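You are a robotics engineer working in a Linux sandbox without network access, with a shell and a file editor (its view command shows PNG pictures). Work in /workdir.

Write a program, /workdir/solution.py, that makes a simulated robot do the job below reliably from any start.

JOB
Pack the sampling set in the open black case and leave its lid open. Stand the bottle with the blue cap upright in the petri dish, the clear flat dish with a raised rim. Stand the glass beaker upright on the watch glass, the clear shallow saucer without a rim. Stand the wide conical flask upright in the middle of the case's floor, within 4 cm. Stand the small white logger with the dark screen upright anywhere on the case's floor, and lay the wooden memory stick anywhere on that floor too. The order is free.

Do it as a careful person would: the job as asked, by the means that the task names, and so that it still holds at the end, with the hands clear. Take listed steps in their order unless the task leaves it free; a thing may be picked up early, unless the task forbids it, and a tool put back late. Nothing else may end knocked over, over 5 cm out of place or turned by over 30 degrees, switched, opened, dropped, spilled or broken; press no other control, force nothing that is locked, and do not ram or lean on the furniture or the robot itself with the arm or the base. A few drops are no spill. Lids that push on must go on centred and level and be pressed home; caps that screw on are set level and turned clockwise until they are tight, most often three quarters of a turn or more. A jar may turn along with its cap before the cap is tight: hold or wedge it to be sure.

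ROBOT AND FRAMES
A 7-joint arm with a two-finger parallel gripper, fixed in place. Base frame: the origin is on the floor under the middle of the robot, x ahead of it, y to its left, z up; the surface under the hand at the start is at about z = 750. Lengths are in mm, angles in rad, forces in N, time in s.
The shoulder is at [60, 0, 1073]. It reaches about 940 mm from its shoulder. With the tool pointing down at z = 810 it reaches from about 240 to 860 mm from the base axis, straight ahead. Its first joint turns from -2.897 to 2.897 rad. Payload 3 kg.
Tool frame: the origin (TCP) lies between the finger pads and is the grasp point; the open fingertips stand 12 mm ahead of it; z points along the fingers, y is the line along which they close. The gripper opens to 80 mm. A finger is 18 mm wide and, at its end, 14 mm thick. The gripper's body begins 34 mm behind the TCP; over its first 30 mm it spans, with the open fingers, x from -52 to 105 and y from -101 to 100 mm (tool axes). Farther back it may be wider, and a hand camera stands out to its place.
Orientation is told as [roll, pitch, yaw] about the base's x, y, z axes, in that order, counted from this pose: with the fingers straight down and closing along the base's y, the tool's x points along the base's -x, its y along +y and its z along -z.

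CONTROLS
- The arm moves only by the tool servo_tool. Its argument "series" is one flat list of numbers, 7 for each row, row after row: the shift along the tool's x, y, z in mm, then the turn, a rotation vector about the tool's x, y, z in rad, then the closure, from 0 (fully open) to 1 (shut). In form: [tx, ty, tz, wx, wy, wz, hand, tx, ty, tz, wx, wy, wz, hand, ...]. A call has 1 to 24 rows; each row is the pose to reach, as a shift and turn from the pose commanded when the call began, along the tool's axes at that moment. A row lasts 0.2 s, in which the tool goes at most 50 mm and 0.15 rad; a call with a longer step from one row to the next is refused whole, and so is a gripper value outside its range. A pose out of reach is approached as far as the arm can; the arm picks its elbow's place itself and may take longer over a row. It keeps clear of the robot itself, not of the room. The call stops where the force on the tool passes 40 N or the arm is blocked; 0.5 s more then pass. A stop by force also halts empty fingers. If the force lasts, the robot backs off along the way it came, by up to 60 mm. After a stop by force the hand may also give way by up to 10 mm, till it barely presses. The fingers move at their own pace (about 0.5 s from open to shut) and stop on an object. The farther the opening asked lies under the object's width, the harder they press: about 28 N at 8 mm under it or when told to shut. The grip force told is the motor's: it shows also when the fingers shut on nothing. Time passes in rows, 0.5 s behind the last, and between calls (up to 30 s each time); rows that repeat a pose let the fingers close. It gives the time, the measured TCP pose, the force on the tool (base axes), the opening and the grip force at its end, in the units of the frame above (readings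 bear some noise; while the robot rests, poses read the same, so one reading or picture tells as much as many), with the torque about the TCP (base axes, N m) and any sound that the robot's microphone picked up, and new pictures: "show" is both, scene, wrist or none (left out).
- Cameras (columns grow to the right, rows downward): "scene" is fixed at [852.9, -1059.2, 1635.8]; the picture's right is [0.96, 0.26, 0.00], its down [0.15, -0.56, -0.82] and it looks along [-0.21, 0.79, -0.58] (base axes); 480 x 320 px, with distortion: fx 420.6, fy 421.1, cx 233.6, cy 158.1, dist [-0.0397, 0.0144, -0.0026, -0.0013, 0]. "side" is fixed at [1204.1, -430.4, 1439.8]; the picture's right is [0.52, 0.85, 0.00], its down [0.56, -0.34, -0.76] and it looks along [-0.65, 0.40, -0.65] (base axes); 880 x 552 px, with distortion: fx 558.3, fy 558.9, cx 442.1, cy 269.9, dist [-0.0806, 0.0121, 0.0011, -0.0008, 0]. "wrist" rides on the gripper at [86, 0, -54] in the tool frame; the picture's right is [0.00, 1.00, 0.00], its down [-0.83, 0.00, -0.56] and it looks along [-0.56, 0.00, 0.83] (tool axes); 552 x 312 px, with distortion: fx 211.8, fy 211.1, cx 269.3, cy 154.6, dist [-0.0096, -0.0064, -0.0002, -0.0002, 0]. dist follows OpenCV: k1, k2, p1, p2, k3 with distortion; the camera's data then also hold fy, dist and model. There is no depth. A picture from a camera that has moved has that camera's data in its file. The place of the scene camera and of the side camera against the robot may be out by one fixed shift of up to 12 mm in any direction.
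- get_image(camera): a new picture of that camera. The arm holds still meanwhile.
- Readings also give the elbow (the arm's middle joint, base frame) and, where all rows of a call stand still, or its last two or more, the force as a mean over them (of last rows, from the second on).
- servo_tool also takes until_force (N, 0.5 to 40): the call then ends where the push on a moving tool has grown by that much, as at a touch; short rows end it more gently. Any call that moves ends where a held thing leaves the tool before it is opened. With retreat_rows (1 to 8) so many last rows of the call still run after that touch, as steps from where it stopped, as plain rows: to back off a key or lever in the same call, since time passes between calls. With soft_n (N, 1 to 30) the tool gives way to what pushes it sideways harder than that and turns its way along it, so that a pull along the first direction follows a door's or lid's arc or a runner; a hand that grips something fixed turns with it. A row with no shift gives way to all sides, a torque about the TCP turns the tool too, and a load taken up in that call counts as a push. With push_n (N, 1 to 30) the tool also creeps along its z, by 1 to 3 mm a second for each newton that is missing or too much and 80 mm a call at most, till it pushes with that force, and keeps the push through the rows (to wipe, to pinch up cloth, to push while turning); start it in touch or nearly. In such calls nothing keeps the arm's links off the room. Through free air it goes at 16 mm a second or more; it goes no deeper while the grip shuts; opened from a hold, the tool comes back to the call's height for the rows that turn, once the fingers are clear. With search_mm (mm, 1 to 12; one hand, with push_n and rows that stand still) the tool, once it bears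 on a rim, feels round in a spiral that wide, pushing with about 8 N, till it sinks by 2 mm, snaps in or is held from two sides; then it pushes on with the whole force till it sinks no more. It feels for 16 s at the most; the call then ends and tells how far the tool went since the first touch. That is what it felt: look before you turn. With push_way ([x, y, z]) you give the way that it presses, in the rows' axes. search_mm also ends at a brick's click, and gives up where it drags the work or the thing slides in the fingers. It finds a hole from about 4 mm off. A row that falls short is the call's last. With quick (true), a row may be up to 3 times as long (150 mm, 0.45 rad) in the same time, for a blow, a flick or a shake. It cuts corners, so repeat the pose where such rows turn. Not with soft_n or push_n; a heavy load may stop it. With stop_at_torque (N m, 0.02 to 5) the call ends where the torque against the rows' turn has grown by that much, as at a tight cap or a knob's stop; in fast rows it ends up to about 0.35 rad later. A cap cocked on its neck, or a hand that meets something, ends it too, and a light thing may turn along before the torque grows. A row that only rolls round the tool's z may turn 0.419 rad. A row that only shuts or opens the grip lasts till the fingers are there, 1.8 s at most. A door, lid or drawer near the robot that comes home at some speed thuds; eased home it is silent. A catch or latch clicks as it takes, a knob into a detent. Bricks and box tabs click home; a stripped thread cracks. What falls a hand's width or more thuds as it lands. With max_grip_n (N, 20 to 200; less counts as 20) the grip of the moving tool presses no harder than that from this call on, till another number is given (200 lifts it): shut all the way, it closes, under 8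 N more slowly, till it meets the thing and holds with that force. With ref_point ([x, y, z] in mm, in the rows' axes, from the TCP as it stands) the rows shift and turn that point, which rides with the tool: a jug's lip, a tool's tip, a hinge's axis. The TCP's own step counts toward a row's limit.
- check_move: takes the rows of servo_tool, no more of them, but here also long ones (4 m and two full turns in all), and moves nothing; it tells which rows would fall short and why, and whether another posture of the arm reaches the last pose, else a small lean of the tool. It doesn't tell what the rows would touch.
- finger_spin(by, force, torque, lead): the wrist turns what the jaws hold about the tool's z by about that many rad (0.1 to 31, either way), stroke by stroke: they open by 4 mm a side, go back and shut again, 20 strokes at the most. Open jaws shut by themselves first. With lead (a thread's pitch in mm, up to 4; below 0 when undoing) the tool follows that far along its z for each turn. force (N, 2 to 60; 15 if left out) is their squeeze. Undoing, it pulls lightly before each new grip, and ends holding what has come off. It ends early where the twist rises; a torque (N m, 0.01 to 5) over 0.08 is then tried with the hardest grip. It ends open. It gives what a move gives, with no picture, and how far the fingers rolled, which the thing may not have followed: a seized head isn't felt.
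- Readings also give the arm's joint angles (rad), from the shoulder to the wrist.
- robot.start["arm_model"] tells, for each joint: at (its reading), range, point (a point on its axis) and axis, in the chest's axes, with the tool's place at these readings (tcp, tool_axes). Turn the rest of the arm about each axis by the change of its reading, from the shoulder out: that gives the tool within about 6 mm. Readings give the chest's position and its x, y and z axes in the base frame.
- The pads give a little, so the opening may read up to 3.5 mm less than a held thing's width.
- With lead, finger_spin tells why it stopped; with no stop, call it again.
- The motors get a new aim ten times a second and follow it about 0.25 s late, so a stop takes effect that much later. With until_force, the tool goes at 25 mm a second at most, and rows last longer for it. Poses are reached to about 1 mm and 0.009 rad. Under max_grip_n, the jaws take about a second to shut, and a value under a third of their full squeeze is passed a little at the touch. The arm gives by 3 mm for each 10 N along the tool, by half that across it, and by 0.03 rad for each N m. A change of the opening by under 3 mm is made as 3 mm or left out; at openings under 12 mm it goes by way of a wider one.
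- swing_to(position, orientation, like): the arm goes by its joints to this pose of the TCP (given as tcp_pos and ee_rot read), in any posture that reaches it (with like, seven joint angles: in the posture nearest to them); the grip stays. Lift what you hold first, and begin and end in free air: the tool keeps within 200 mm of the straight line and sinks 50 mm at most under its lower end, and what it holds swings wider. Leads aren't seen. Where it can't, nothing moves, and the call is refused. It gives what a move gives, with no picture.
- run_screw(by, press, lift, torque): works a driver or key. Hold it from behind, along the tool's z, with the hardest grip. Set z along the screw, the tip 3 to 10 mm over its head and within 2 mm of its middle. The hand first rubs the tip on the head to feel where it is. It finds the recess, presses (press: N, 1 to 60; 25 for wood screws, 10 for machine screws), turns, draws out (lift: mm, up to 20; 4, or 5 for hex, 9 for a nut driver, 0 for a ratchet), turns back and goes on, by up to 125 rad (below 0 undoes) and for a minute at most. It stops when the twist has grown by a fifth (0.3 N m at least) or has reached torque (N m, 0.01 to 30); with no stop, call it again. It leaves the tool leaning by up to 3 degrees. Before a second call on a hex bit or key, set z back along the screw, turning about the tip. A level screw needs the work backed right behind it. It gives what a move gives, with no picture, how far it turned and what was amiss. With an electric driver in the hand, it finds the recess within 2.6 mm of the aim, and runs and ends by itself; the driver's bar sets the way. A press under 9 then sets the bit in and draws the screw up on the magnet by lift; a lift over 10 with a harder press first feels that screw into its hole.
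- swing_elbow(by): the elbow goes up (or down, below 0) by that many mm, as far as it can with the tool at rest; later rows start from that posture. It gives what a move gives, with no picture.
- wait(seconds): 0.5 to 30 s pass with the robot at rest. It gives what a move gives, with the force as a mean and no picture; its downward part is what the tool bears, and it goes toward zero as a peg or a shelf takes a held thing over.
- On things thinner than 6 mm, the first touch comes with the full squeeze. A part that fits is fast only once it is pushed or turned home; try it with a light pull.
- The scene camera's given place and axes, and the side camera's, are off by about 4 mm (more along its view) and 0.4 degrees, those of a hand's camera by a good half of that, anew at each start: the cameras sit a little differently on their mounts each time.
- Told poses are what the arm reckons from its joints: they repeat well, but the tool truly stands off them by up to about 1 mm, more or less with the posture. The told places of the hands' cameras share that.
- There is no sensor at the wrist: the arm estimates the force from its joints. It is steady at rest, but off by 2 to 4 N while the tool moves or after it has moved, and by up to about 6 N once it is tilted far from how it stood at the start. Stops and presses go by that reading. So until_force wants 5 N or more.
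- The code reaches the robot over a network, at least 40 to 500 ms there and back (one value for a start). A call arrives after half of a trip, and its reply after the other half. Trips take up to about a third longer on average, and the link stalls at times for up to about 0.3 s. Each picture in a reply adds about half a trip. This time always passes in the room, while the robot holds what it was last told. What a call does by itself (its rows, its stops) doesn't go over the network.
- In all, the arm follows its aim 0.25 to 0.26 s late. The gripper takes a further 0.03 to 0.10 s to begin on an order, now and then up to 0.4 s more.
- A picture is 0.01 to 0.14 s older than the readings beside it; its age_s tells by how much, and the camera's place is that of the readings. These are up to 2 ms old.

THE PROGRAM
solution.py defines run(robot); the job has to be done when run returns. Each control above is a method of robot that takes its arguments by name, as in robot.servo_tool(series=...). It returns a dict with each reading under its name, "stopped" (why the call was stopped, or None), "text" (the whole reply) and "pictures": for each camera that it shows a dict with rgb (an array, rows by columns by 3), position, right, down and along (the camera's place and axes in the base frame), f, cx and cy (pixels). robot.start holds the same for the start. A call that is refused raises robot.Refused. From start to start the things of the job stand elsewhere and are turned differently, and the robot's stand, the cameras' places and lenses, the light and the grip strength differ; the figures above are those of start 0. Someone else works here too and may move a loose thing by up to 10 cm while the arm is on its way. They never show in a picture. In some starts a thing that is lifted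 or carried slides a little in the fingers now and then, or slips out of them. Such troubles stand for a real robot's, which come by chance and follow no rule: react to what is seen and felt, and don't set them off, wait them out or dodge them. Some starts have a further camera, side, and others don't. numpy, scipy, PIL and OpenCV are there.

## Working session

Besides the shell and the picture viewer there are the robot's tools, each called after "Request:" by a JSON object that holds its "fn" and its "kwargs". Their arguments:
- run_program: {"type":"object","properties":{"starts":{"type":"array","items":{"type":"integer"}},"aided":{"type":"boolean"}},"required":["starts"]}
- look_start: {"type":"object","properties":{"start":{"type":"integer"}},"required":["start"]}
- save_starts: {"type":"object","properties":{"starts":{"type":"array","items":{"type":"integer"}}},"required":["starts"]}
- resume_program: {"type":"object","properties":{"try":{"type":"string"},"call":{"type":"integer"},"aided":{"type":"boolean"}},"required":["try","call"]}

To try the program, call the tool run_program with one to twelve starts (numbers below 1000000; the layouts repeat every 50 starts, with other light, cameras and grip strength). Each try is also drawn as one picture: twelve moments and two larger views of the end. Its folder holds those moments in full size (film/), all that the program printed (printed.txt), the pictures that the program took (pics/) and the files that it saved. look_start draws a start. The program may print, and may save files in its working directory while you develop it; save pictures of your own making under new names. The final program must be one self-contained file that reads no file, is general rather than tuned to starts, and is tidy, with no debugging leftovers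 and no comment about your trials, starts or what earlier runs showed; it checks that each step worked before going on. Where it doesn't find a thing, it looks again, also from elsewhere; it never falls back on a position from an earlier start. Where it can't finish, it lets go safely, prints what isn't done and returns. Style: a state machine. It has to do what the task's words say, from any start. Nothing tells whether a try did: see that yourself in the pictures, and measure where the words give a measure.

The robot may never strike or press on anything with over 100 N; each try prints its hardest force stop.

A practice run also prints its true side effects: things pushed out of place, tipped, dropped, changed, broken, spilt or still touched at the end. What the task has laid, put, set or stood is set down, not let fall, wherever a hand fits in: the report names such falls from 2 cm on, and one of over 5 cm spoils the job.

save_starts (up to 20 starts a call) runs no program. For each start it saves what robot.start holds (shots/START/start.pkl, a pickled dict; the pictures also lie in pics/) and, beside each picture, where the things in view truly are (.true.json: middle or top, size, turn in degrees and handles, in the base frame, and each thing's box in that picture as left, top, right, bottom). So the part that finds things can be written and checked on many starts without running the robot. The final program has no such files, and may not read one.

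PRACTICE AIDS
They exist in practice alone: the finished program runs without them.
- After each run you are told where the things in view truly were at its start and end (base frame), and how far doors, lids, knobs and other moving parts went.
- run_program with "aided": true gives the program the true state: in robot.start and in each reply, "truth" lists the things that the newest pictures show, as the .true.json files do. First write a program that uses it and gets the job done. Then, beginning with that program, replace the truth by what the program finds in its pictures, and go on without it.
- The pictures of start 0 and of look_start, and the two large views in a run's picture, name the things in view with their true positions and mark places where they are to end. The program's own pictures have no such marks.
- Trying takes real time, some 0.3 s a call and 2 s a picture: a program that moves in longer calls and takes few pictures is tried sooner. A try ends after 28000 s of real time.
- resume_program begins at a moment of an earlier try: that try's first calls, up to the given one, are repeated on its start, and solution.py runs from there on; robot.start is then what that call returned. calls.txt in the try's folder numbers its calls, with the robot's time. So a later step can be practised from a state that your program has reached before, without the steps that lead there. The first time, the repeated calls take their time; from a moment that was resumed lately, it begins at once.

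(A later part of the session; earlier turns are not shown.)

View /workdir/v/a.png

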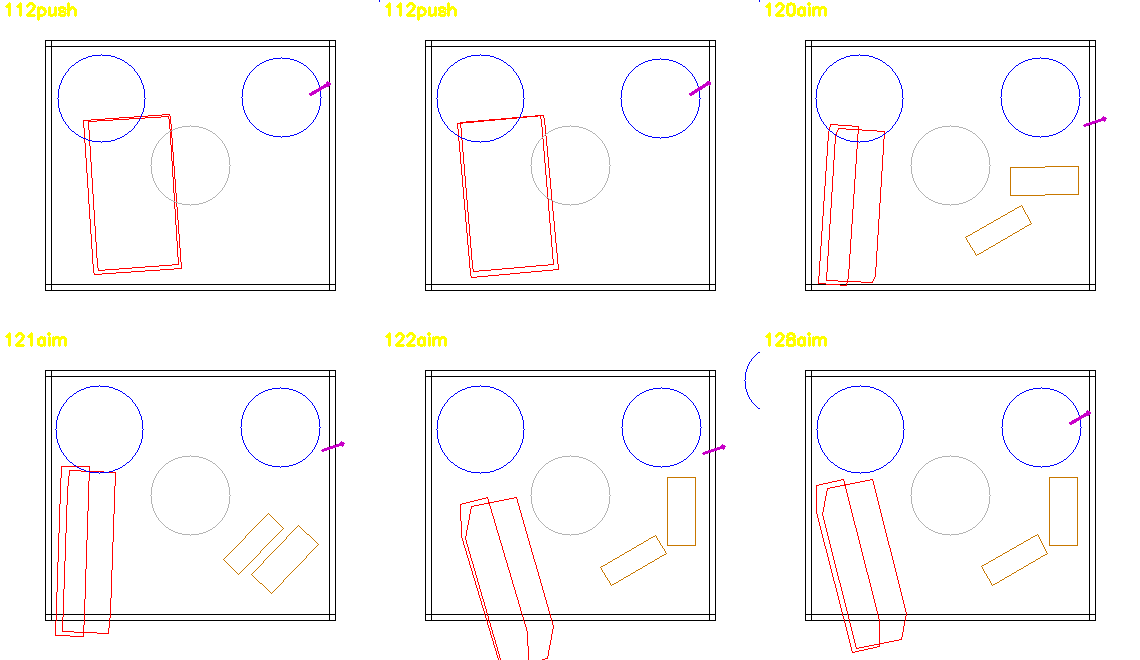

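```bash
cd /workdir && ls && wc -l src/*.py
```

```text
build.py
dbg.py
drift.py
drw.py
ed.py
lib.py
mont.py
pics
runs
shots
sm.sh
solution.py
src
start0
t1.py
t10.py
t11.py
t12.py
t13.py
t14.py
t15.py
t16.py
t17.py
t18.py
t19.py
t2.py
t20.py
t21.py
t22.py
t23.py
t3.py
t4.py
t5.py
t6.py
t7.py
t8.py
t9.py
tab.py
util.py
v
ws_scene,side,wrist.pkl
ws_scene,wrist.pkl
x
  198 src/a_arm.py
  124 src/b_shapes.py
  320 src/c_view.py
   68 src/d_find.py
  118 src/d_looks.py
   85 src/d_more.py
  103 src/e_things.py
  179 src/f_plan.py
  188 src/g_world.py
  129 src/g_zroom.py
   78 src/h_robot.py
  166 src/i_scout.py
  256 src/j_job.py
 2012 total
```

```bash
cd /workdir && cat src/j_job.py
```

```text
# ---------------------------------------------------------------- the job

MOST_SETBACKS = 6


class Packer:
    """The job as a state machine: each state is a method that returns the next one, or None at the end."""

    def __init__(self, robot):
        self.arm, self.world = Arm(robot), World()
        self.scout = Scout(self.arm, self.world)
        self.setbacks, self.unreviewed = Counter(), set()
        self.kind = self.move = self.path = self.berth = self.box_home = None

    def run(self):
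        state = self.survey
        while state:
            state = state()

    def survey(self):
        """Find the furniture and the things to pack."""
        if not self.scout.find_furniture():
            return self.finish
        self.scout.find_vessels()
        self.scout.find_small_things()
        self.world.unseen = []
        return self.inspect_case

    def inspect_case(self):
        """Find the dishes, and see whether the black box leaves room for the vessels."""
        self.arm.jaws(FULL_OPENING)
        self.scout.find_in_case()
        if not box_in_the_way(self.world) or self.setbacks[BOX] >= 2:
            return self.choose
        if not self.setbacks[BOX]:
            self.box_home = self.world.spots[BOX].copy()
        self.kind = BOX
        self.setbacks[BOX] += 1
        if not Footprint(self.world.box).on_side:
            return self.push_box
        self.move = plan_box_shift(self.world, self.box_home, self.arm.joints, self.arm.opening)
        return self.approach if self.move else self.choose

    def push_box(self):
        """Push the flat box a little off the middle with shut fingers."""
        arm, plan = self.arm, plan_box_push(self.world, self.box_home, self.arm.joints)
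        if not plan:
            return self.choose
        swings, (above, _, before, pushed) = plan
        arm.jaws(0)
        if arm.swing(swings):
            if arm.slide((before, 6), until_force=8):
                arm.slide((pushed, 3), until_force=7)
            arm.slide((before, 10), (above, 12))
        return self.inspect_case

    def choose(self):
        """Take up the first thing that is still to be packed and can be."""
        world, hand = self.world, (self.arm.joints, self.arm.opening)
        world.returning.clear()
        for self.kind in PACKING_ORDER:
            kind = self.kind
            if kind in world.packed or self.setbacks[kind] > MOST_SETBACKS:
                continue
            if kind not in world.spots:
                return self.search
            if not world.has_berth(kind):
                continue
            if kind is BEAKER and not self.scout.spout_known:
                return self.examine
            self.move = plan_picking(world, kind, *hand) or plan_freeing(world, kind, *hand)
            if self.move:
                return self.approach
        return self.review

    def search(self):
        """Look all over for a thing that hasn't been found."""
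        self.setbacks[self.kind] += 1 if self.scout.find_anywhere(self.kind) else MOST_SETBACKS + 1
        if self.world.in_place(self.kind):
            self.world.packed.add(self.kind)
        return self.choose

    def examine(self):
        """Find the beaker's spout, since the open fingers only fit beside it."""
        return self.choose if self.scout.find_spout() else self.relocate

    def approach(self):
        """Bring the open hand before the thing, seeing on the way that it is still there."""
        arm, kind = self.arm, self.kind
        arm.jaws(max(arm.asked, self.move.grip.opening))
        demands = (0.2, 5) if self.setbacks[kind] else (0.3, 4)
        if not arm.swing(self.move.swings) or (kind is not BOX and not self.scout.confirm(kind, arm.view(), *demands)):
            return self.relocate
        arm.jaws(self.move.grip.opening)
        stance = stance_at(self.world.spots[kind], self.move.held)
        if arm.slide((backed_off(stance, 32), 5), until_force=8) and (kind is BOX or self.scout.shows(kind, arm.view(), 0.15, 6)):
            return self.grasp
        arm.slide((backed_off(stance, APPROACH), 12))
        return self.relocate

    def relocate(self):
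        """Look for a thing that may not be where it was thought to be."""
        world, kind = self.world, self.kind
        if kind is BOX:
            return self.inspect_case
        self.setbacks[kind] += 1
        if not self.scout.find_again(kind, world.spots[kind]):
            del world.spots[kind]
        elif world.in_place(kind):
            world.packed.add(kind)
        return self.choose

    def grasp(self):
        """Close the hand on the thing and lift it."""
        arm, stance = self.arm, stance_at(self.world.spots[self.kind], self.move.held)
        arm.slide((stance, 5), until_force=7)
        if np.linalg.norm(arm.tool[:3, 3] - stance[:3]) < 3:
            arm.jaws(0)
            if self.holding() and arm.slide((shifted(stance, LIFT * UP), 8)) and self.holding():
                return self.try_hold
        return self.release

    def try_hold(self):
        """See how the lifted thing sits in the hand; if it has slid far, stand it down to take it anew."""
        if self.kind is not BOX and self.note_slide(self.arm.view()) > 8 and self.setbacks[self.kind] < MOST_SETBACKS - 2:
            self.touch_down(stance_at(self.world.spots[self.kind], self.move.held))
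            return self.release
        return self.carry if self.move.shift is None else self.shift

    def shift(self):
        """Take the thing a short way and stand it down again."""
        *track, low = self.move.shift
        self.arm.slide(*[(stance, 5) for stance in track], until_force=10)
        self.touch_down(low)
        return self.release

    def release(self):
        """Let go of a thing that isn't packed yet."""
        if self.holding():
            self.world.spots[self.kind][:2] = self.held_frame()[:2, 3]
        self.let_go()
        return self.relocate

    def carry(self):
        """Swing the thing over its berth."""
        plan = plan_placing(self.world, self.kind, self.move.held, self.move.grip, self.arm.joints)
        if not plan:
            return self.turn_back
        swings, self.path, self.berth = plan
        arrived = self.arm.swing(swings)
        if not self.holding():
            return self.recover
        return self.aim if arrived else self.retry

    def aim(self):
        """See that the thing hasn't slid in the hand and that its dish is still below."""
        view, dish = self.arm.view(), DISH_FOR.get(self.kind)
        slid = self.note_slide(view)
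        gone = dish and self.scout.finds_elsewhere(dish, [view], placed(self.kind.solids, self.held_frame()))
        return self.retry if slid or gone else self.set_down

    def set_down(self):
        """Lower the thing till it touches, and let go if that is on its berth."""
        arm, low = self.arm, self.path[SET_STEP]
        arm.slide(*[(stance, 5) for stance in self.path[1:4]], until_force=7)
        self.touch_down(low)
        if not self.holding():
            return self.recover
        if arm.tool[2, 3] > low[2] + 5 and not self.world.returning:
            self.note_slide(arm.view())
            if self.held_frame()[2, 3] > self.berth[2] + 5:
                arm.slide((self.path[0], 8))
                return self.retry
        self.world.spots[self.kind] = np.append(self.held_frame()[:2, 3], self.berth[2:])
        self.scout.evidence[self.kind] = []
        self.let_go()
        self.unreviewed = {*PACKING_ORDER, *SEAT}
        return self.check

    def retry(self):
        """Go for the berth again with what is known now, unless that has failed too often."""
        self.setbacks[self.kind] += 1
        return self.turn_back if self.setbacks[self.kind] > MOST_SETBACKS + 3 * len(self.world.returning) else self.carry

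    def turn_back(self):
        """Take a thing that can't be packed back to where it stood, or else stand it straight down."""
        if not self.world.returning:
            self.world.returning.add(self.kind)
            self.setbacks[self.kind] += 2
            return self.carry
        self.arm.slide((moved(self.arm.aim, (BENCH_Z - 40 - self.held_frame()[2, 3]) * UP), 4), until_force=7)
        return self.release

    def check(self):
        """See that the thing stands where it should."""
        if self.scout.confirm(self.kind, self.arm.view(), 0.25, 6) and self.world.in_place(self.kind):
            self.world.packed.add(self.kind)
            return self.choose
        return self.relocate

    def recover(self):
        """Look for a thing that has slipped out of the hand."""
        self.world.spots[self.kind] = np.array([*self.held_frame()[:2, 3], BENCH_Z, 0])
        self.arm.jaws(FULL_OPENING)
        return self.relocate

    def review(self):
        """Look the case over from above, and see to any packed thing that doesn't show in its place."""
        world, scout = self.world, self.scout
        doubtful, dishes = self.unreviewed & world.packed, self.unreviewed & set(SEAT) & set(world.spots)
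        self.arm.jaws(FULL_OPENING)
        views = []
        for views in scout.tour(world.case, CASE_STOPS, 2) if doubtful else ():
            doubtful = {kind for kind in doubtful if not any(scout.confirm(kind, view, 0.3, 4) for view in views[::-1])}
            if not doubtful:
                break
        for dish in dishes if views else ():
            scout.finds_elsewhere(dish, views)
        self.unreviewed = doubtful | {kind for kind in world.packed if not world.in_place(kind)}
        if not self.unreviewed:
            return self.finish
        self.kind = self.unreviewed.pop()
        world.packed.remove(self.kind)
        return self.relocate

    def finish(self):
        left = [kind.name for kind in PACKING_ORDER if kind not in self.world.packed]
        print("Not done: " + ", ".join(left) if left else "All five things are packed.")

    def holding(self):
        return self.arm.asked == 0 and abs(self.arm.opening - self.move.grip.width) < 6

    def held_frame(self):
        return self.arm.aim @ inverse(stance_pose(self.move.held))

    def note_slide(self, view):
        """How far the picture shows the held thing to have slid, which is allowed for from here on."""
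        frame = self.held_frame()
        slide = slide_in_hand(self.kind, frame, self.arm.aim, view)
        self.move = self.move._replace(held=shifted(self.move.held, -slide @ frame[:3, :3]))
        return np.linalg.norm(slide)

    def touch_down(self, low):
        """Lower what is held till it meets its support, which should be at that stance."""
        above = shifted(low, min(5, self.arm.aim[2, 3] - low[2]) * UP)
        self.arm.slide((above, 3), (shifted(low, -14 * UP), 1), until_force=5)

    def let_go(self):
        self.arm.jaws(self.move.grip.opening)
        self.arm.slide((backed_off(self.arm.stance, APPROACH), 12))


def run(robot):
    Packer(robot).run()
```

```bash
cd /workdir && cat src/a_arm.py src/b_shapes.py src/e_things.py
```

```text
from collections import Counter, namedtuple
from copy import copy

import cv2
import numpy as np
from scipy.ndimage import median_filter
from scipy.sparse.csgraph import dijkstra
from scipy.spatial.transform import Rotation


# ---------------------------------------------------------------- geometry

UP = np.array([0.0, 0.0, 1.0])
TOOL_DOWN = np.diag([-1.0, 1.0, -1.0])


def turn(axis, angle):
    """Rotation matrices about the x (0), y (1) or z (2) axis."""
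    angle = np.asarray(angle, float)
    i, j = (axis + 1) % 3, (axis + 2) % 3
    m = np.zeros(angle.shape + (3, 3))
    m[..., axis, axis] = 1
    m[..., i, i] = m[..., j, j] = np.cos(angle)
    m[..., j, i] = np.sin(angle)
    m[..., i, j] = -m[..., j, i]
    return m


def pose(rot=np.eye(3), at=(0, 0, 0)):
    """Homogeneous transforms from rotations and positions, broadcast against each other."""
    rot, at = np.asarray(rot, float), np.asarray(at, float)
    m = np.zeros(np.broadcast_shapes(rot.shape[:-2], at.shape[:-1]) + (4, 4))
    m[..., :3, :3], m[..., :3, 3], m[..., 3, 3] = rot, at, 1
    return m


def flat_pose(x, y, z, yaw=0.0):
    return pose(turn(2, yaw), np.stack(np.broadcast_arrays(x, y, z), -1))


def inverse(m):
    rot = np.swapaxes(m[..., :3, :3], -1, -2)
    return pose(rot, -(rot @ m[..., :3, 3:])[..., 0])


def apply(m, points):
    """Points (n, 3) carried by transforms (..., 4, 4)."""
    return np.asarray(points, float) @ np.swapaxes(m[..., :3, :3], -1, -2) + m[..., None, :3, 3]


def moved(m, shift):
    """The poses shifted along the base axes."""
    return pose(m[..., :3, :3], m[..., :3, 3] + shift)


def unit(vectors):
    return vectors / (np.linalg.norm(vectors, axis=-1, keepdims=True) + 1e-9)


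def yaw_of(m):
    return np.arctan2(m[..., 1, 0], m[..., 0, 0])


def wrapped(angle):
    return (angle + np.pi) % (2 * np.pi) - np.pi


def rotvec(rot):
    return Rotation.from_matrix(rot.reshape(-1, 3, 3)).as_rotvec().reshape(rot.shape[:-1])


def from_rotvec(w):
    w = np.asarray(w, float)
    return Rotation.from_rotvec(w.reshape(-1, 3)).as_matrix().reshape(w.shape + (3,))


def between(a, b, share):
    """The pose at that share of the straight way from a to b."""
    w = rotvec(np.swapaxes(a[..., :3, :3], -1, -2) @ b[..., :3, :3])
    return pose(a[..., :3, :3] @ from_rotvec(w * share),
                a[..., :3, 3] + share * (b[..., :3, 3] - a[..., :3, 3]))


def tool_axes(yaw, tilt=0.0):
    """Fingers down, turned by yaw; a positive tilt swings their tips towards the camera's side."""
    return turn(2, yaw) @ turn(1, tilt) @ TOOL_DOWN


def grid(*axes):
    """Every combination of the values, one a row."""
    return np.stack(np.meshgrid(*axes, indexing="ij"), -1).reshape(-1, len(axes)).astype(float)


# ---------------------------------------------------------------- the arm

SHOULDER = np.array([60.0, 0.0, 1073.0])
QUARTER = np.pi / 2
FULL_OPENING = 80.0
LINKS = [pose(at=SHOULDER), pose(turn(0, -QUARTER)), pose(turn(0, QUARTER), (0, -316, 0)),
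         pose(turn(0, QUARTER), (82.5, 0, 0)), pose(turn(0, -QUARTER), (-82.5, 384, 0)),
         pose(turn(0, QUARTER)), pose(turn(0, QUARTER), (88, 0, 0))]
FLANGE_TO_TCP = pose(turn(2, 0.75 * np.pi), (0, 0, 207))
JOINT_SIGN = np.array([1, 1, 1, -1, 1, -1, 1])
JOINT_ZERO = np.array([0, 0, 0, 0, 0, np.pi, np.pi / 4])
JOINT_LOW = np.array([-2.75, -1.65, -2.75, 0.56, -2.75, -0.48, -3.55])
JOINT_HIGH = np.array([2.75, 1.65, 2.75, 2.96, 2.75, 3.0, 1.98])


def link_frames(q):
    """Frames of the seven links and of the tool, (..., 8, 4, 4), for joint readings (..., 7)."""
    spins = pose(turn(2, np.asarray(q) * JOINT_SIGN + JOINT_ZERO))
    frames, m = [], np.eye(4)
    for k, link in enumerate(LINKS):
        m = m @ link @ spins[..., k, :, :]
        frames.append(m)
    return np.stack(frames + [m @ FLANGE_TO_TCP], -3)


def tool_pose(q):
    return link_frames(q)[..., 7, :, :]


def solve_joints(goal, q, rounds=25):
    """Least-motion joint angles that bring the tool from q to the goals, and which ones get there."""
    q = np.array(np.broadcast_to(q, goal.shape[:-2] + (7,)))
    size, busy = np.zeros(len(q)), np.arange(len(q))
    for k in range(rounds + 1):
        if not len(busy):
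            break
        frames = link_frames(q[busy])
        tool = frames[:, 7]
        error = np.concatenate([(goal[busy, :3, 3] - tool[:, :3, 3]) / 400,
                                rotvec(goal[busy, :3, :3] @ np.swapaxes(tool[:, :3, :3], 1, 2))], 1)
        size[busy] = np.linalg.norm(error, axis=1)
        axes = frames[:, :7, :3, 2] * JOINT_SIGN[:, None]
        lever = (tool[:, None, :3, 3] - frames[:, :7, :3, 3]) / 400
        jac = np.concatenate([np.cross(axes, lever), axes], 2)
        damping = (1e-4 + 0.02 * size[busy])[:, None, None] * np.eye(6)
        step = (jac @ np.linalg.solve(np.swapaxes(jac, 1, 2) @ jac + damping, error[..., None]))[..., 0]
        step /= np.maximum(1, np.abs(step).max(1, keepdims=True) / 0.5)
        q[busy] = np.clip(q[busy] + step, JOINT_LOW, JOINT_HIGH)
        busy = busy[size[busy] > 5e-4]
    return q, size < 2e-3


def natural_joints(goal, swivel=0.0, bend=1.0):
    """Elbow-up postures for the goals, the elbow swung sideways by about that angle, the wrist bent that way."""
    reach = goal[:, :3, 3] - 207 * goal[:, :3, 2] - SHOULDER
    bearing = np.arctan2(reach[:, 1], reach[:, 0])
    out = np.maximum(np.hypot(reach[:, 0], reach[:, 1]) - 80, 50)
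    span = np.clip(np.hypot(out, reach[:, 2]), 250, 712)
    q = np.zeros((len(goal), 7))
    q[:, 3] = 0.467 + np.arccos((span ** 2 - 326.6 ** 2 - 392.8 ** 2) / (2 * 326.6 * 392.8))
    q[:, 1] = np.arctan2(out, reach[:, 2]) - 0.255 - np.arccos(
        (span ** 2 + 326.6 ** 2 - 392.8 ** 2) / (2 * span * 326.6))
    q[:, 0], q[:, 2] = bearing - swivel, swivel
    local = np.einsum("nij,ni->nj", link_frames(q)[:, 3, :3, :3], goal[:, :3, 2])
    q[:, 4] = np.arctan2(-bend * local[:, 2], bend * local[:, 0])
    q[:, 5] = bend * np.arccos(np.clip(local[:, 1], -1, 1))
    rest = np.swapaxes(tool_pose(q)[:, :3, :3], 1, 2) @ goal[:, :3, :3]
    middle = (JOINT_LOW[6] + JOINT_HIGH[6]) / 2
    q[:, 6] = wrapped(yaw_of(rest) - middle) + middle
    return solve_joints(goal, np.clip(q, JOINT_LOW, JOINT_HIGH))


def balls(points, radius):
    points = np.asarray(points, float).reshape(-1, 3)
    return np.column_stack([points, np.broadcast_to(radius, len(points))])


ARM_BALLS = {
    2: balls([(0, 0, -110), (40, 30, -50), (82, 55, 0)], 66),
    3: balls([(0, 0, 55), (-40, 45, 30), (-82, 95, 0)], 66),
    4: np.vstack([balls([(0, 0, -220), (0, 25, -175), (0, 30, 0), (0, 78, 0)], 57),
                  balls([(0, 70, -135), (0, 85, -95), (0, 92, -55)], 42)]),
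    5: balls([(0, 0, 8), (45, 10, 5), (88, 33, 0), (88, -10, 0)], 52),
    6: np.vstack([balls([(0, 0, 70)], 48), balls([(25, 45, 82), (45, 25, 82), (45, 62, 86), (62, 45, 86)], 26)]),
}
PALM_BALLS = np.vstack([
    balls(grid([-3, 3], np.linspace(-84, 84, 11), [-51]), 18),
    balls(grid([-5, 5], np.linspace(-80, 80, 7), [-76]), 25),
    balls(grid([0], np.linspace(-72, 72, 7), [-98]), 32),
    balls(grid([-42], [-8, 8], [-52, -72]), 14),
    balls([(90, 0, -60)], 22), balls([(72, 0, -74), (55, 0, -86)], 13)])


def hand_balls(opening):
    """The hand as balls in the tool frame."""
    finger = np.vstack([balls(grid([-4, 4], [5, 9], [6.5, -2]), 5.8),
                        balls([(0, 10, -12), (0, 14, -21), (0, 16, -30)], (10, 11, 12))])
    finger[:, 1] += opening / 2
    return np.vstack([finger, finger * (1, -1, 1, 1), PALM_BALLS])


def arm_balls(frames):
    """Centres (..., n, 3) and radii of the balls that cover the links from the elbow on."""
    return (np.concatenate([apply(frames[..., k, :, :], b[:, :3]) for k, b in ARM_BALLS.items()], -2),
            np.concatenate([b[:, 3] for b in ARM_BALLS.values()]))


# ---------------------------------------------------------------- solids

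class Block:
    """A box between two corners, given in some frame."""

    def __init__(self, low, high, frame=np.eye(4)):
        low, high = np.array(low, float), np.array(high, float)
        self.half = (high - low) / 2
        self.frame = frame @ pose(at=(low + high) / 2)

    def placed(self, frame):
        return Block(-self.half, self.half, frame @ self.frame)

    def local(self, points):
        return (points - self.frame[:3, 3]) @ self.frame[:3, :3]

    def distance(self, points):
        p = self.local(points)
        a, b, c = (np.abs(p[..., k]) - self.half[k] for k in range(3))
        outside = np.sqrt(np.maximum(a, 0) ** 2 + np.maximum(b, 0) ** 2 + np.maximum(c, 0) ** 2)
        return outside + np.minimum(np.maximum(np.maximum(a, b), c), 0)

    def hides(self, eye, points):
        """Whether the block lies between the eye and each point."""
        a = self.local(eye)
        way = self.local(points) - a
        way = np.where(np.abs(way) < 1e-6, 1e-6, way)
        near, far = (-self.half - a) / way, (self.half - a) / way
        enter, leave = np.minimum(near, far).max(-1), np.maximum(near, far).min(-1)
        return (enter < leave) & (leave > 0) & (enter < 1)


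class Cone(Block):
    """A round solid about a frame's z, from one height and radius to another."""

    def __init__(self, z0, z1, r0, r1, frame=np.eye(4)):
        wide = max(r0, r1)
        super().__init__((-wide, -wide, z0), (wide, wide, z1), frame)
        self.radii = r0, r1

    def placed(self, frame):
        return Cone(-self.half[2], self.half[2], *self.radii, frame @ self.frame)

    def distance(self, points):
        p = self.local(points)
        slope = (self.radii[1] - self.radii[0]) / (2 * self.half[2])
        radius = np.mean(self.radii) + slope * np.clip(p[..., 2], -self.half[2], self.half[2])
        a = (np.hypot(p[..., 0], p[..., 1]) - radius) / np.hypot(1, slope)
        b = np.abs(p[..., 2]) - self.half[2]
        return np.hypot(np.maximum(a, 0), np.maximum(b, 0)) + np.minimum(np.maximum(a, b), 0)

    def hides(self, eye, points):
        return self.distance(eye + np.multiply.outer(np.linspace(0, 1, 40), points - eye)).min(0) < 0


def placed(solids, frame):
    return [s.placed(frame) for s in solids]


def clearance(centres, radii, solids, cap=40.0):
    """The least gap, up to cap, between each set of balls (..., n, 3) and the solids."""
    gap = np.full(centres.shape[:-2], cap)
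    if not centres.size:
        return gap
    middle = centres.mean(-2)
    spread = (np.linalg.norm(centres - middle[..., None, :], axis=-1) + radii).max(-1)
    for solid in solids:
        near = solid.distance(middle) - spread < gap
        if near.any():
            gap[near] = np.minimum(gap[near], (solid.distance(centres[near]) - radii).min(-1))
    return gap


def ring(radius, z, count=48):
    angle = np.arange(count) * 2 * np.pi / count
    return np.column_stack([radius * np.cos(angle), radius * np.sin(angle), np.full(count, float(z))])


def rounded(half_x, half_y, radius, *levels):
    """The corners of a slab with rounded upright edges."""
    arc = ring(radius, 0, 24) @ turn(2, 1e-3).T
    plan = arc + np.sign(arc) * (half_x - radius, half_y - radius, 0)
    plan = np.vstack([plan, plan * (1, -1, 1), plan * (-1, 1, 1)])
    return np.vstack([plan + z * UP for z in levels])


def segment(a, b, count):
    return np.linspace(np.array(a, float), np.array(b, float), count)


# ---------------------------------------------------------------- sizes of the furniture and the case

BENCH_Z = 750.0
BENCH = Block((-2000, -2000, -100), (2000, 2000, 0), pose(at=(0, 0, BENCH_Z)))

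# The workstation's frame lies on the bench at the computer's front left corner, y towards the wall.
COMPUTER_TOP = 96.0
COMPUTER = Block((0, 0, 0), (338, 298, COMPUTER_TOP))
KEYBOARD = Block((-223, -87, 0), (223, 87, 22), flat_pose(74, -119, 0, 0.025))
MONITOR = Block((-150, 0, 0), (480, 50, 385), pose(turn(0, -0.06), (0, 198, 180)))
ANALYSER = Block((-1100, -240, 0), (-350, 420, 460))
WORKSTATION = [
    COMPUTER, MONITOR, ANALYSER,
    Block((-155, -212, 0), (303, -25, 28)),
    Block((300, -202, 0), (400, -22, 38)),
    Block((140, 215, 0), (205, 280, 300)),
    Block((-1100, -140, 460), (-330, 420, 900)),
    Block((-400, 30, 440), (-120, 420, 900)),
    Block((-400, 250, 0), (1200, 500, 1000)),
    Block((455, -560, 0), (1200, -140, 45)),
    Block((640, -560, 0), (1200, -140, 130)),
]

# The case's frame lies on the bench under its middle, y towards the hinge.
FLOOR_Z = 4.0
CASE_BODY = Block((-145, -125, 0), (145, 125, 40))
CASE_WALLS = [Block((-145, -125, 0), (145, -119, 40)), Block((-145, 119, 0), (145, 125, 40)),
              Block((-145, -125, 0), (-139, 125, 40)), Block((139, -125, 0), (145, 125, 40))]
CASE_FLOOR = Block((-145, -125, -20), (145, 125, FLOOR_Z))
HINGE = pose(turn(0, np.radians(-100)), (0, 125, 58))
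LID = Block((-145, -250, -18), (145, 0, 0), HINGE)
LID_CATCH = Block((-40, -262, -18), (40, -250, 0), HINGE)


# ---------------------------------------------------------------- the things and how they are held

def stance_pose(stance):
    """Tool poses for stances: rows of x, y, z, yaw and tilt."""
    return pose(tool_axes(stance[..., 3], stance[..., 4]), stance[..., :3])


def stance_of(tool):
    yaw = np.arctan2(-tool[0, 1], tool[1, 1])
    return np.array([*tool[:3, 3], yaw, np.arctan2(*-(turn(2, -yaw) @ tool[:3, 2])[::2])])


def stance_at(spot, grip):
    """The stances that take things at spots (x, y, z, yaw) by grips, which are stances in their frames."""
    spot, grip = np.asarray(spot, float), np.asarray(grip, float)
    at = spot[..., :3] + (turn(2, spot[..., 3]) @ grip[..., :3, None])[..., 0]
    return np.concatenate([at, np.stack(np.broadcast_arrays(spot[..., 3] + grip[..., 3], grip[..., 4]), -1)], -1)


def spot_frame(spot):
    return flat_pose(*np.moveaxis(np.asarray(spot, float), -1, 0))


def spot_of(frame):
    return np.array([*frame[:3, 3], yaw_of(frame)])


def shifted(stance, shift):
    shift = np.asarray(shift, float)
    return stance + np.concatenate([shift, np.zeros(shift.shape[:-1] + (stance.shape[-1] - 3,))], -1)


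def backed_off(stance, distance):
    return shifted(stance, -distance * stance_pose(stance)[..., :3, 2])


class Grip:
    """One way to hold a thing: the stances that do it, the width held and how much it is disliked."""

    def __init__(self, yaws, tilt, height, width, opening, cost, back=0.0):
        yaws = np.asarray(yaws, float)
        self.stances = np.column_stack([back * np.cos(yaws), back * np.sin(yaws), np.full(len(yaws), height),
                                        yaws, np.full(len(yaws), tilt)])
        self.width, self.opening, self.cost = width, opening, cost


class Kind:
    """A thing's looks, its shape as solids and as balls in the frame of its foot, and its grips."""

    def __init__(self, name, looks, solids, cover=None, grips=()):
        self.name, self.looks, self.solids, self.cover = name, looks, solids, cover
        self.radius, self.height = solids[0].half[:2].min(), solids[-1].frame[2, 3] + solids[-1].half[2]
        self.grips = [g for g in grips if clearance(
            apply(stance_pose(g.stances[:1]), PALM_BALLS[:, :3]), PALM_BALLS[:, 3], solids)[0] > 3]


def round_cover(*rings):
    """Balls that line a round thing, ring by ring of radius and height."""
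    return np.vstack([balls(ring(r - 6, z, 16 if r > 25 else 8), 6) for r, z in rings])


def block_cover(half_x, half_y, height, radius):
    steps = [np.linspace(low + radius, high - radius, int((high - low) / (3 * radius)) + 2)
             for low, high in ((-half_x, half_x), (-half_y, half_y), (0, height))]
    return balls(np.unique(grid(*steps), axis=0), radius + 0.5)


ALL_YAWS = np.radians(np.arange(0, 360, 15))
ALONG, ACROSS = np.array([0, np.pi]), np.array([QUARTER, -QUARTER])


def tilts(*degrees):
    return np.radians(sorted({sign * d for d in degrees for sign in (1, -1)}))


BOTTLE = Kind("bottle", BOTTLE_LOOKS, [Cone(0, 100, 35, 35), Cone(100, 116, 35, 22), Cone(116, 142, 23.5, 23.5)],
              round_cover((35, 6), (35, 24), (35, 42), (35, 60), (35, 78), (35, 96), (23.5, 122), (23.5, 136)),
              [Grip(ALL_YAWS, t, 130, 47, 76, abs(t)) for t in tilts(0, 10, 20, 30, 45, 60)])
BEAKER = Kind("beaker", BEAKER_LOOKS, [Cone(0, 95, 35.5, 35.5)],
              round_cover((35, 6), (35, 24), (35, 42), (35, 60), (35, 76), (39, 89)),
              [Grip(ALL_YAWS, t, 80 + 6 * abs(t), 69, 80, 2 * abs(t)) for t in tilts(0, 8, 15, 22, 30, 38)])
FLASK = Kind("flask", FLASK_LOOKS, [Cone(0, 14, 42, 42), Cone(14, 105, 42, 17), Cone(105, 145, 18, 18)],
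             round_cover((42, 6), (40, 22), (35, 40), (29, 62), (23, 85), (18, 110), (18, 139)),
             [Grip(ALL_YAWS, t, 126, 33, 70, abs(t)) for t in tilts(0, 15, 30, 45, 60)])
LOGGER = Kind("logger", LOGGER_LOOKS, [Block((-34, -14, 0), (34, 14, 70)), Block((-26, -14, 70), (26, 14, 78))],
              block_cover(34, 14, 76, 6),
              [Grip(ALONG, t, 58, 28, 60, abs(t), np.clip(22 * t, -17, 17)) for t in tilts(0, 15, 30, 42, 52, 62, 72)]
              + [Grip(ACROSS, t, 55, 68, 80, 0.7 + abs(t)) for t in tilts(0, 15, 30, 42, 52, 62, 72)])
STICK = Kind("wooden memory stick", STICK_LOOKS, [Block((-10.5, -32, 0), (10.5, 32, 10))], block_cover(10.5, 32, 10, 4.5),
             [Grip(yaws, t, 1.5 + 12 * np.cos(t) + 8 * abs(np.sin(t)), width, opening, cost + abs(t))
              for yaws, width, opening, cost in ((ACROSS, 21, 40, 0), (ACROSS, 21, 29, 0.6), (ALONG, 64, 78, 1))
              for t in tilts(0, 12, 24, 36, 48)])
WHITE_STICK = Kind("white memory stick", WHITE_STICK_LOOKS, [Block((-9.5, -22.5, 0), (9.5, 22.5, 8))])
PETRI = Kind("petri dish", PETRI_LOOKS, [Cone(0, 14, 44, 44)])
WATCH_GLASS = Kind("watch glass", WATCH_GLASS_LOOKS, [Cone(0, 13, 40, 40)])
BOX = Kind("black box", None, [Block((-76, -27, 0), (76, 27, 87))], block_cover(76, 27, 87, 9),
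           [Grip(ALONG, t, 70, 50, 80, abs(t)) for t in tilts(0, 15, 30)])

PACKING_ORDER = [STICK, LOGGER, BEAKER, BOTTLE, FLASK]
DISH_FOR = {BOTTLE: PETRI, BEAKER: WATCH_GLASS}
SEAT = {PETRI: 4.0, WATCH_GLASS: 9.0}
```

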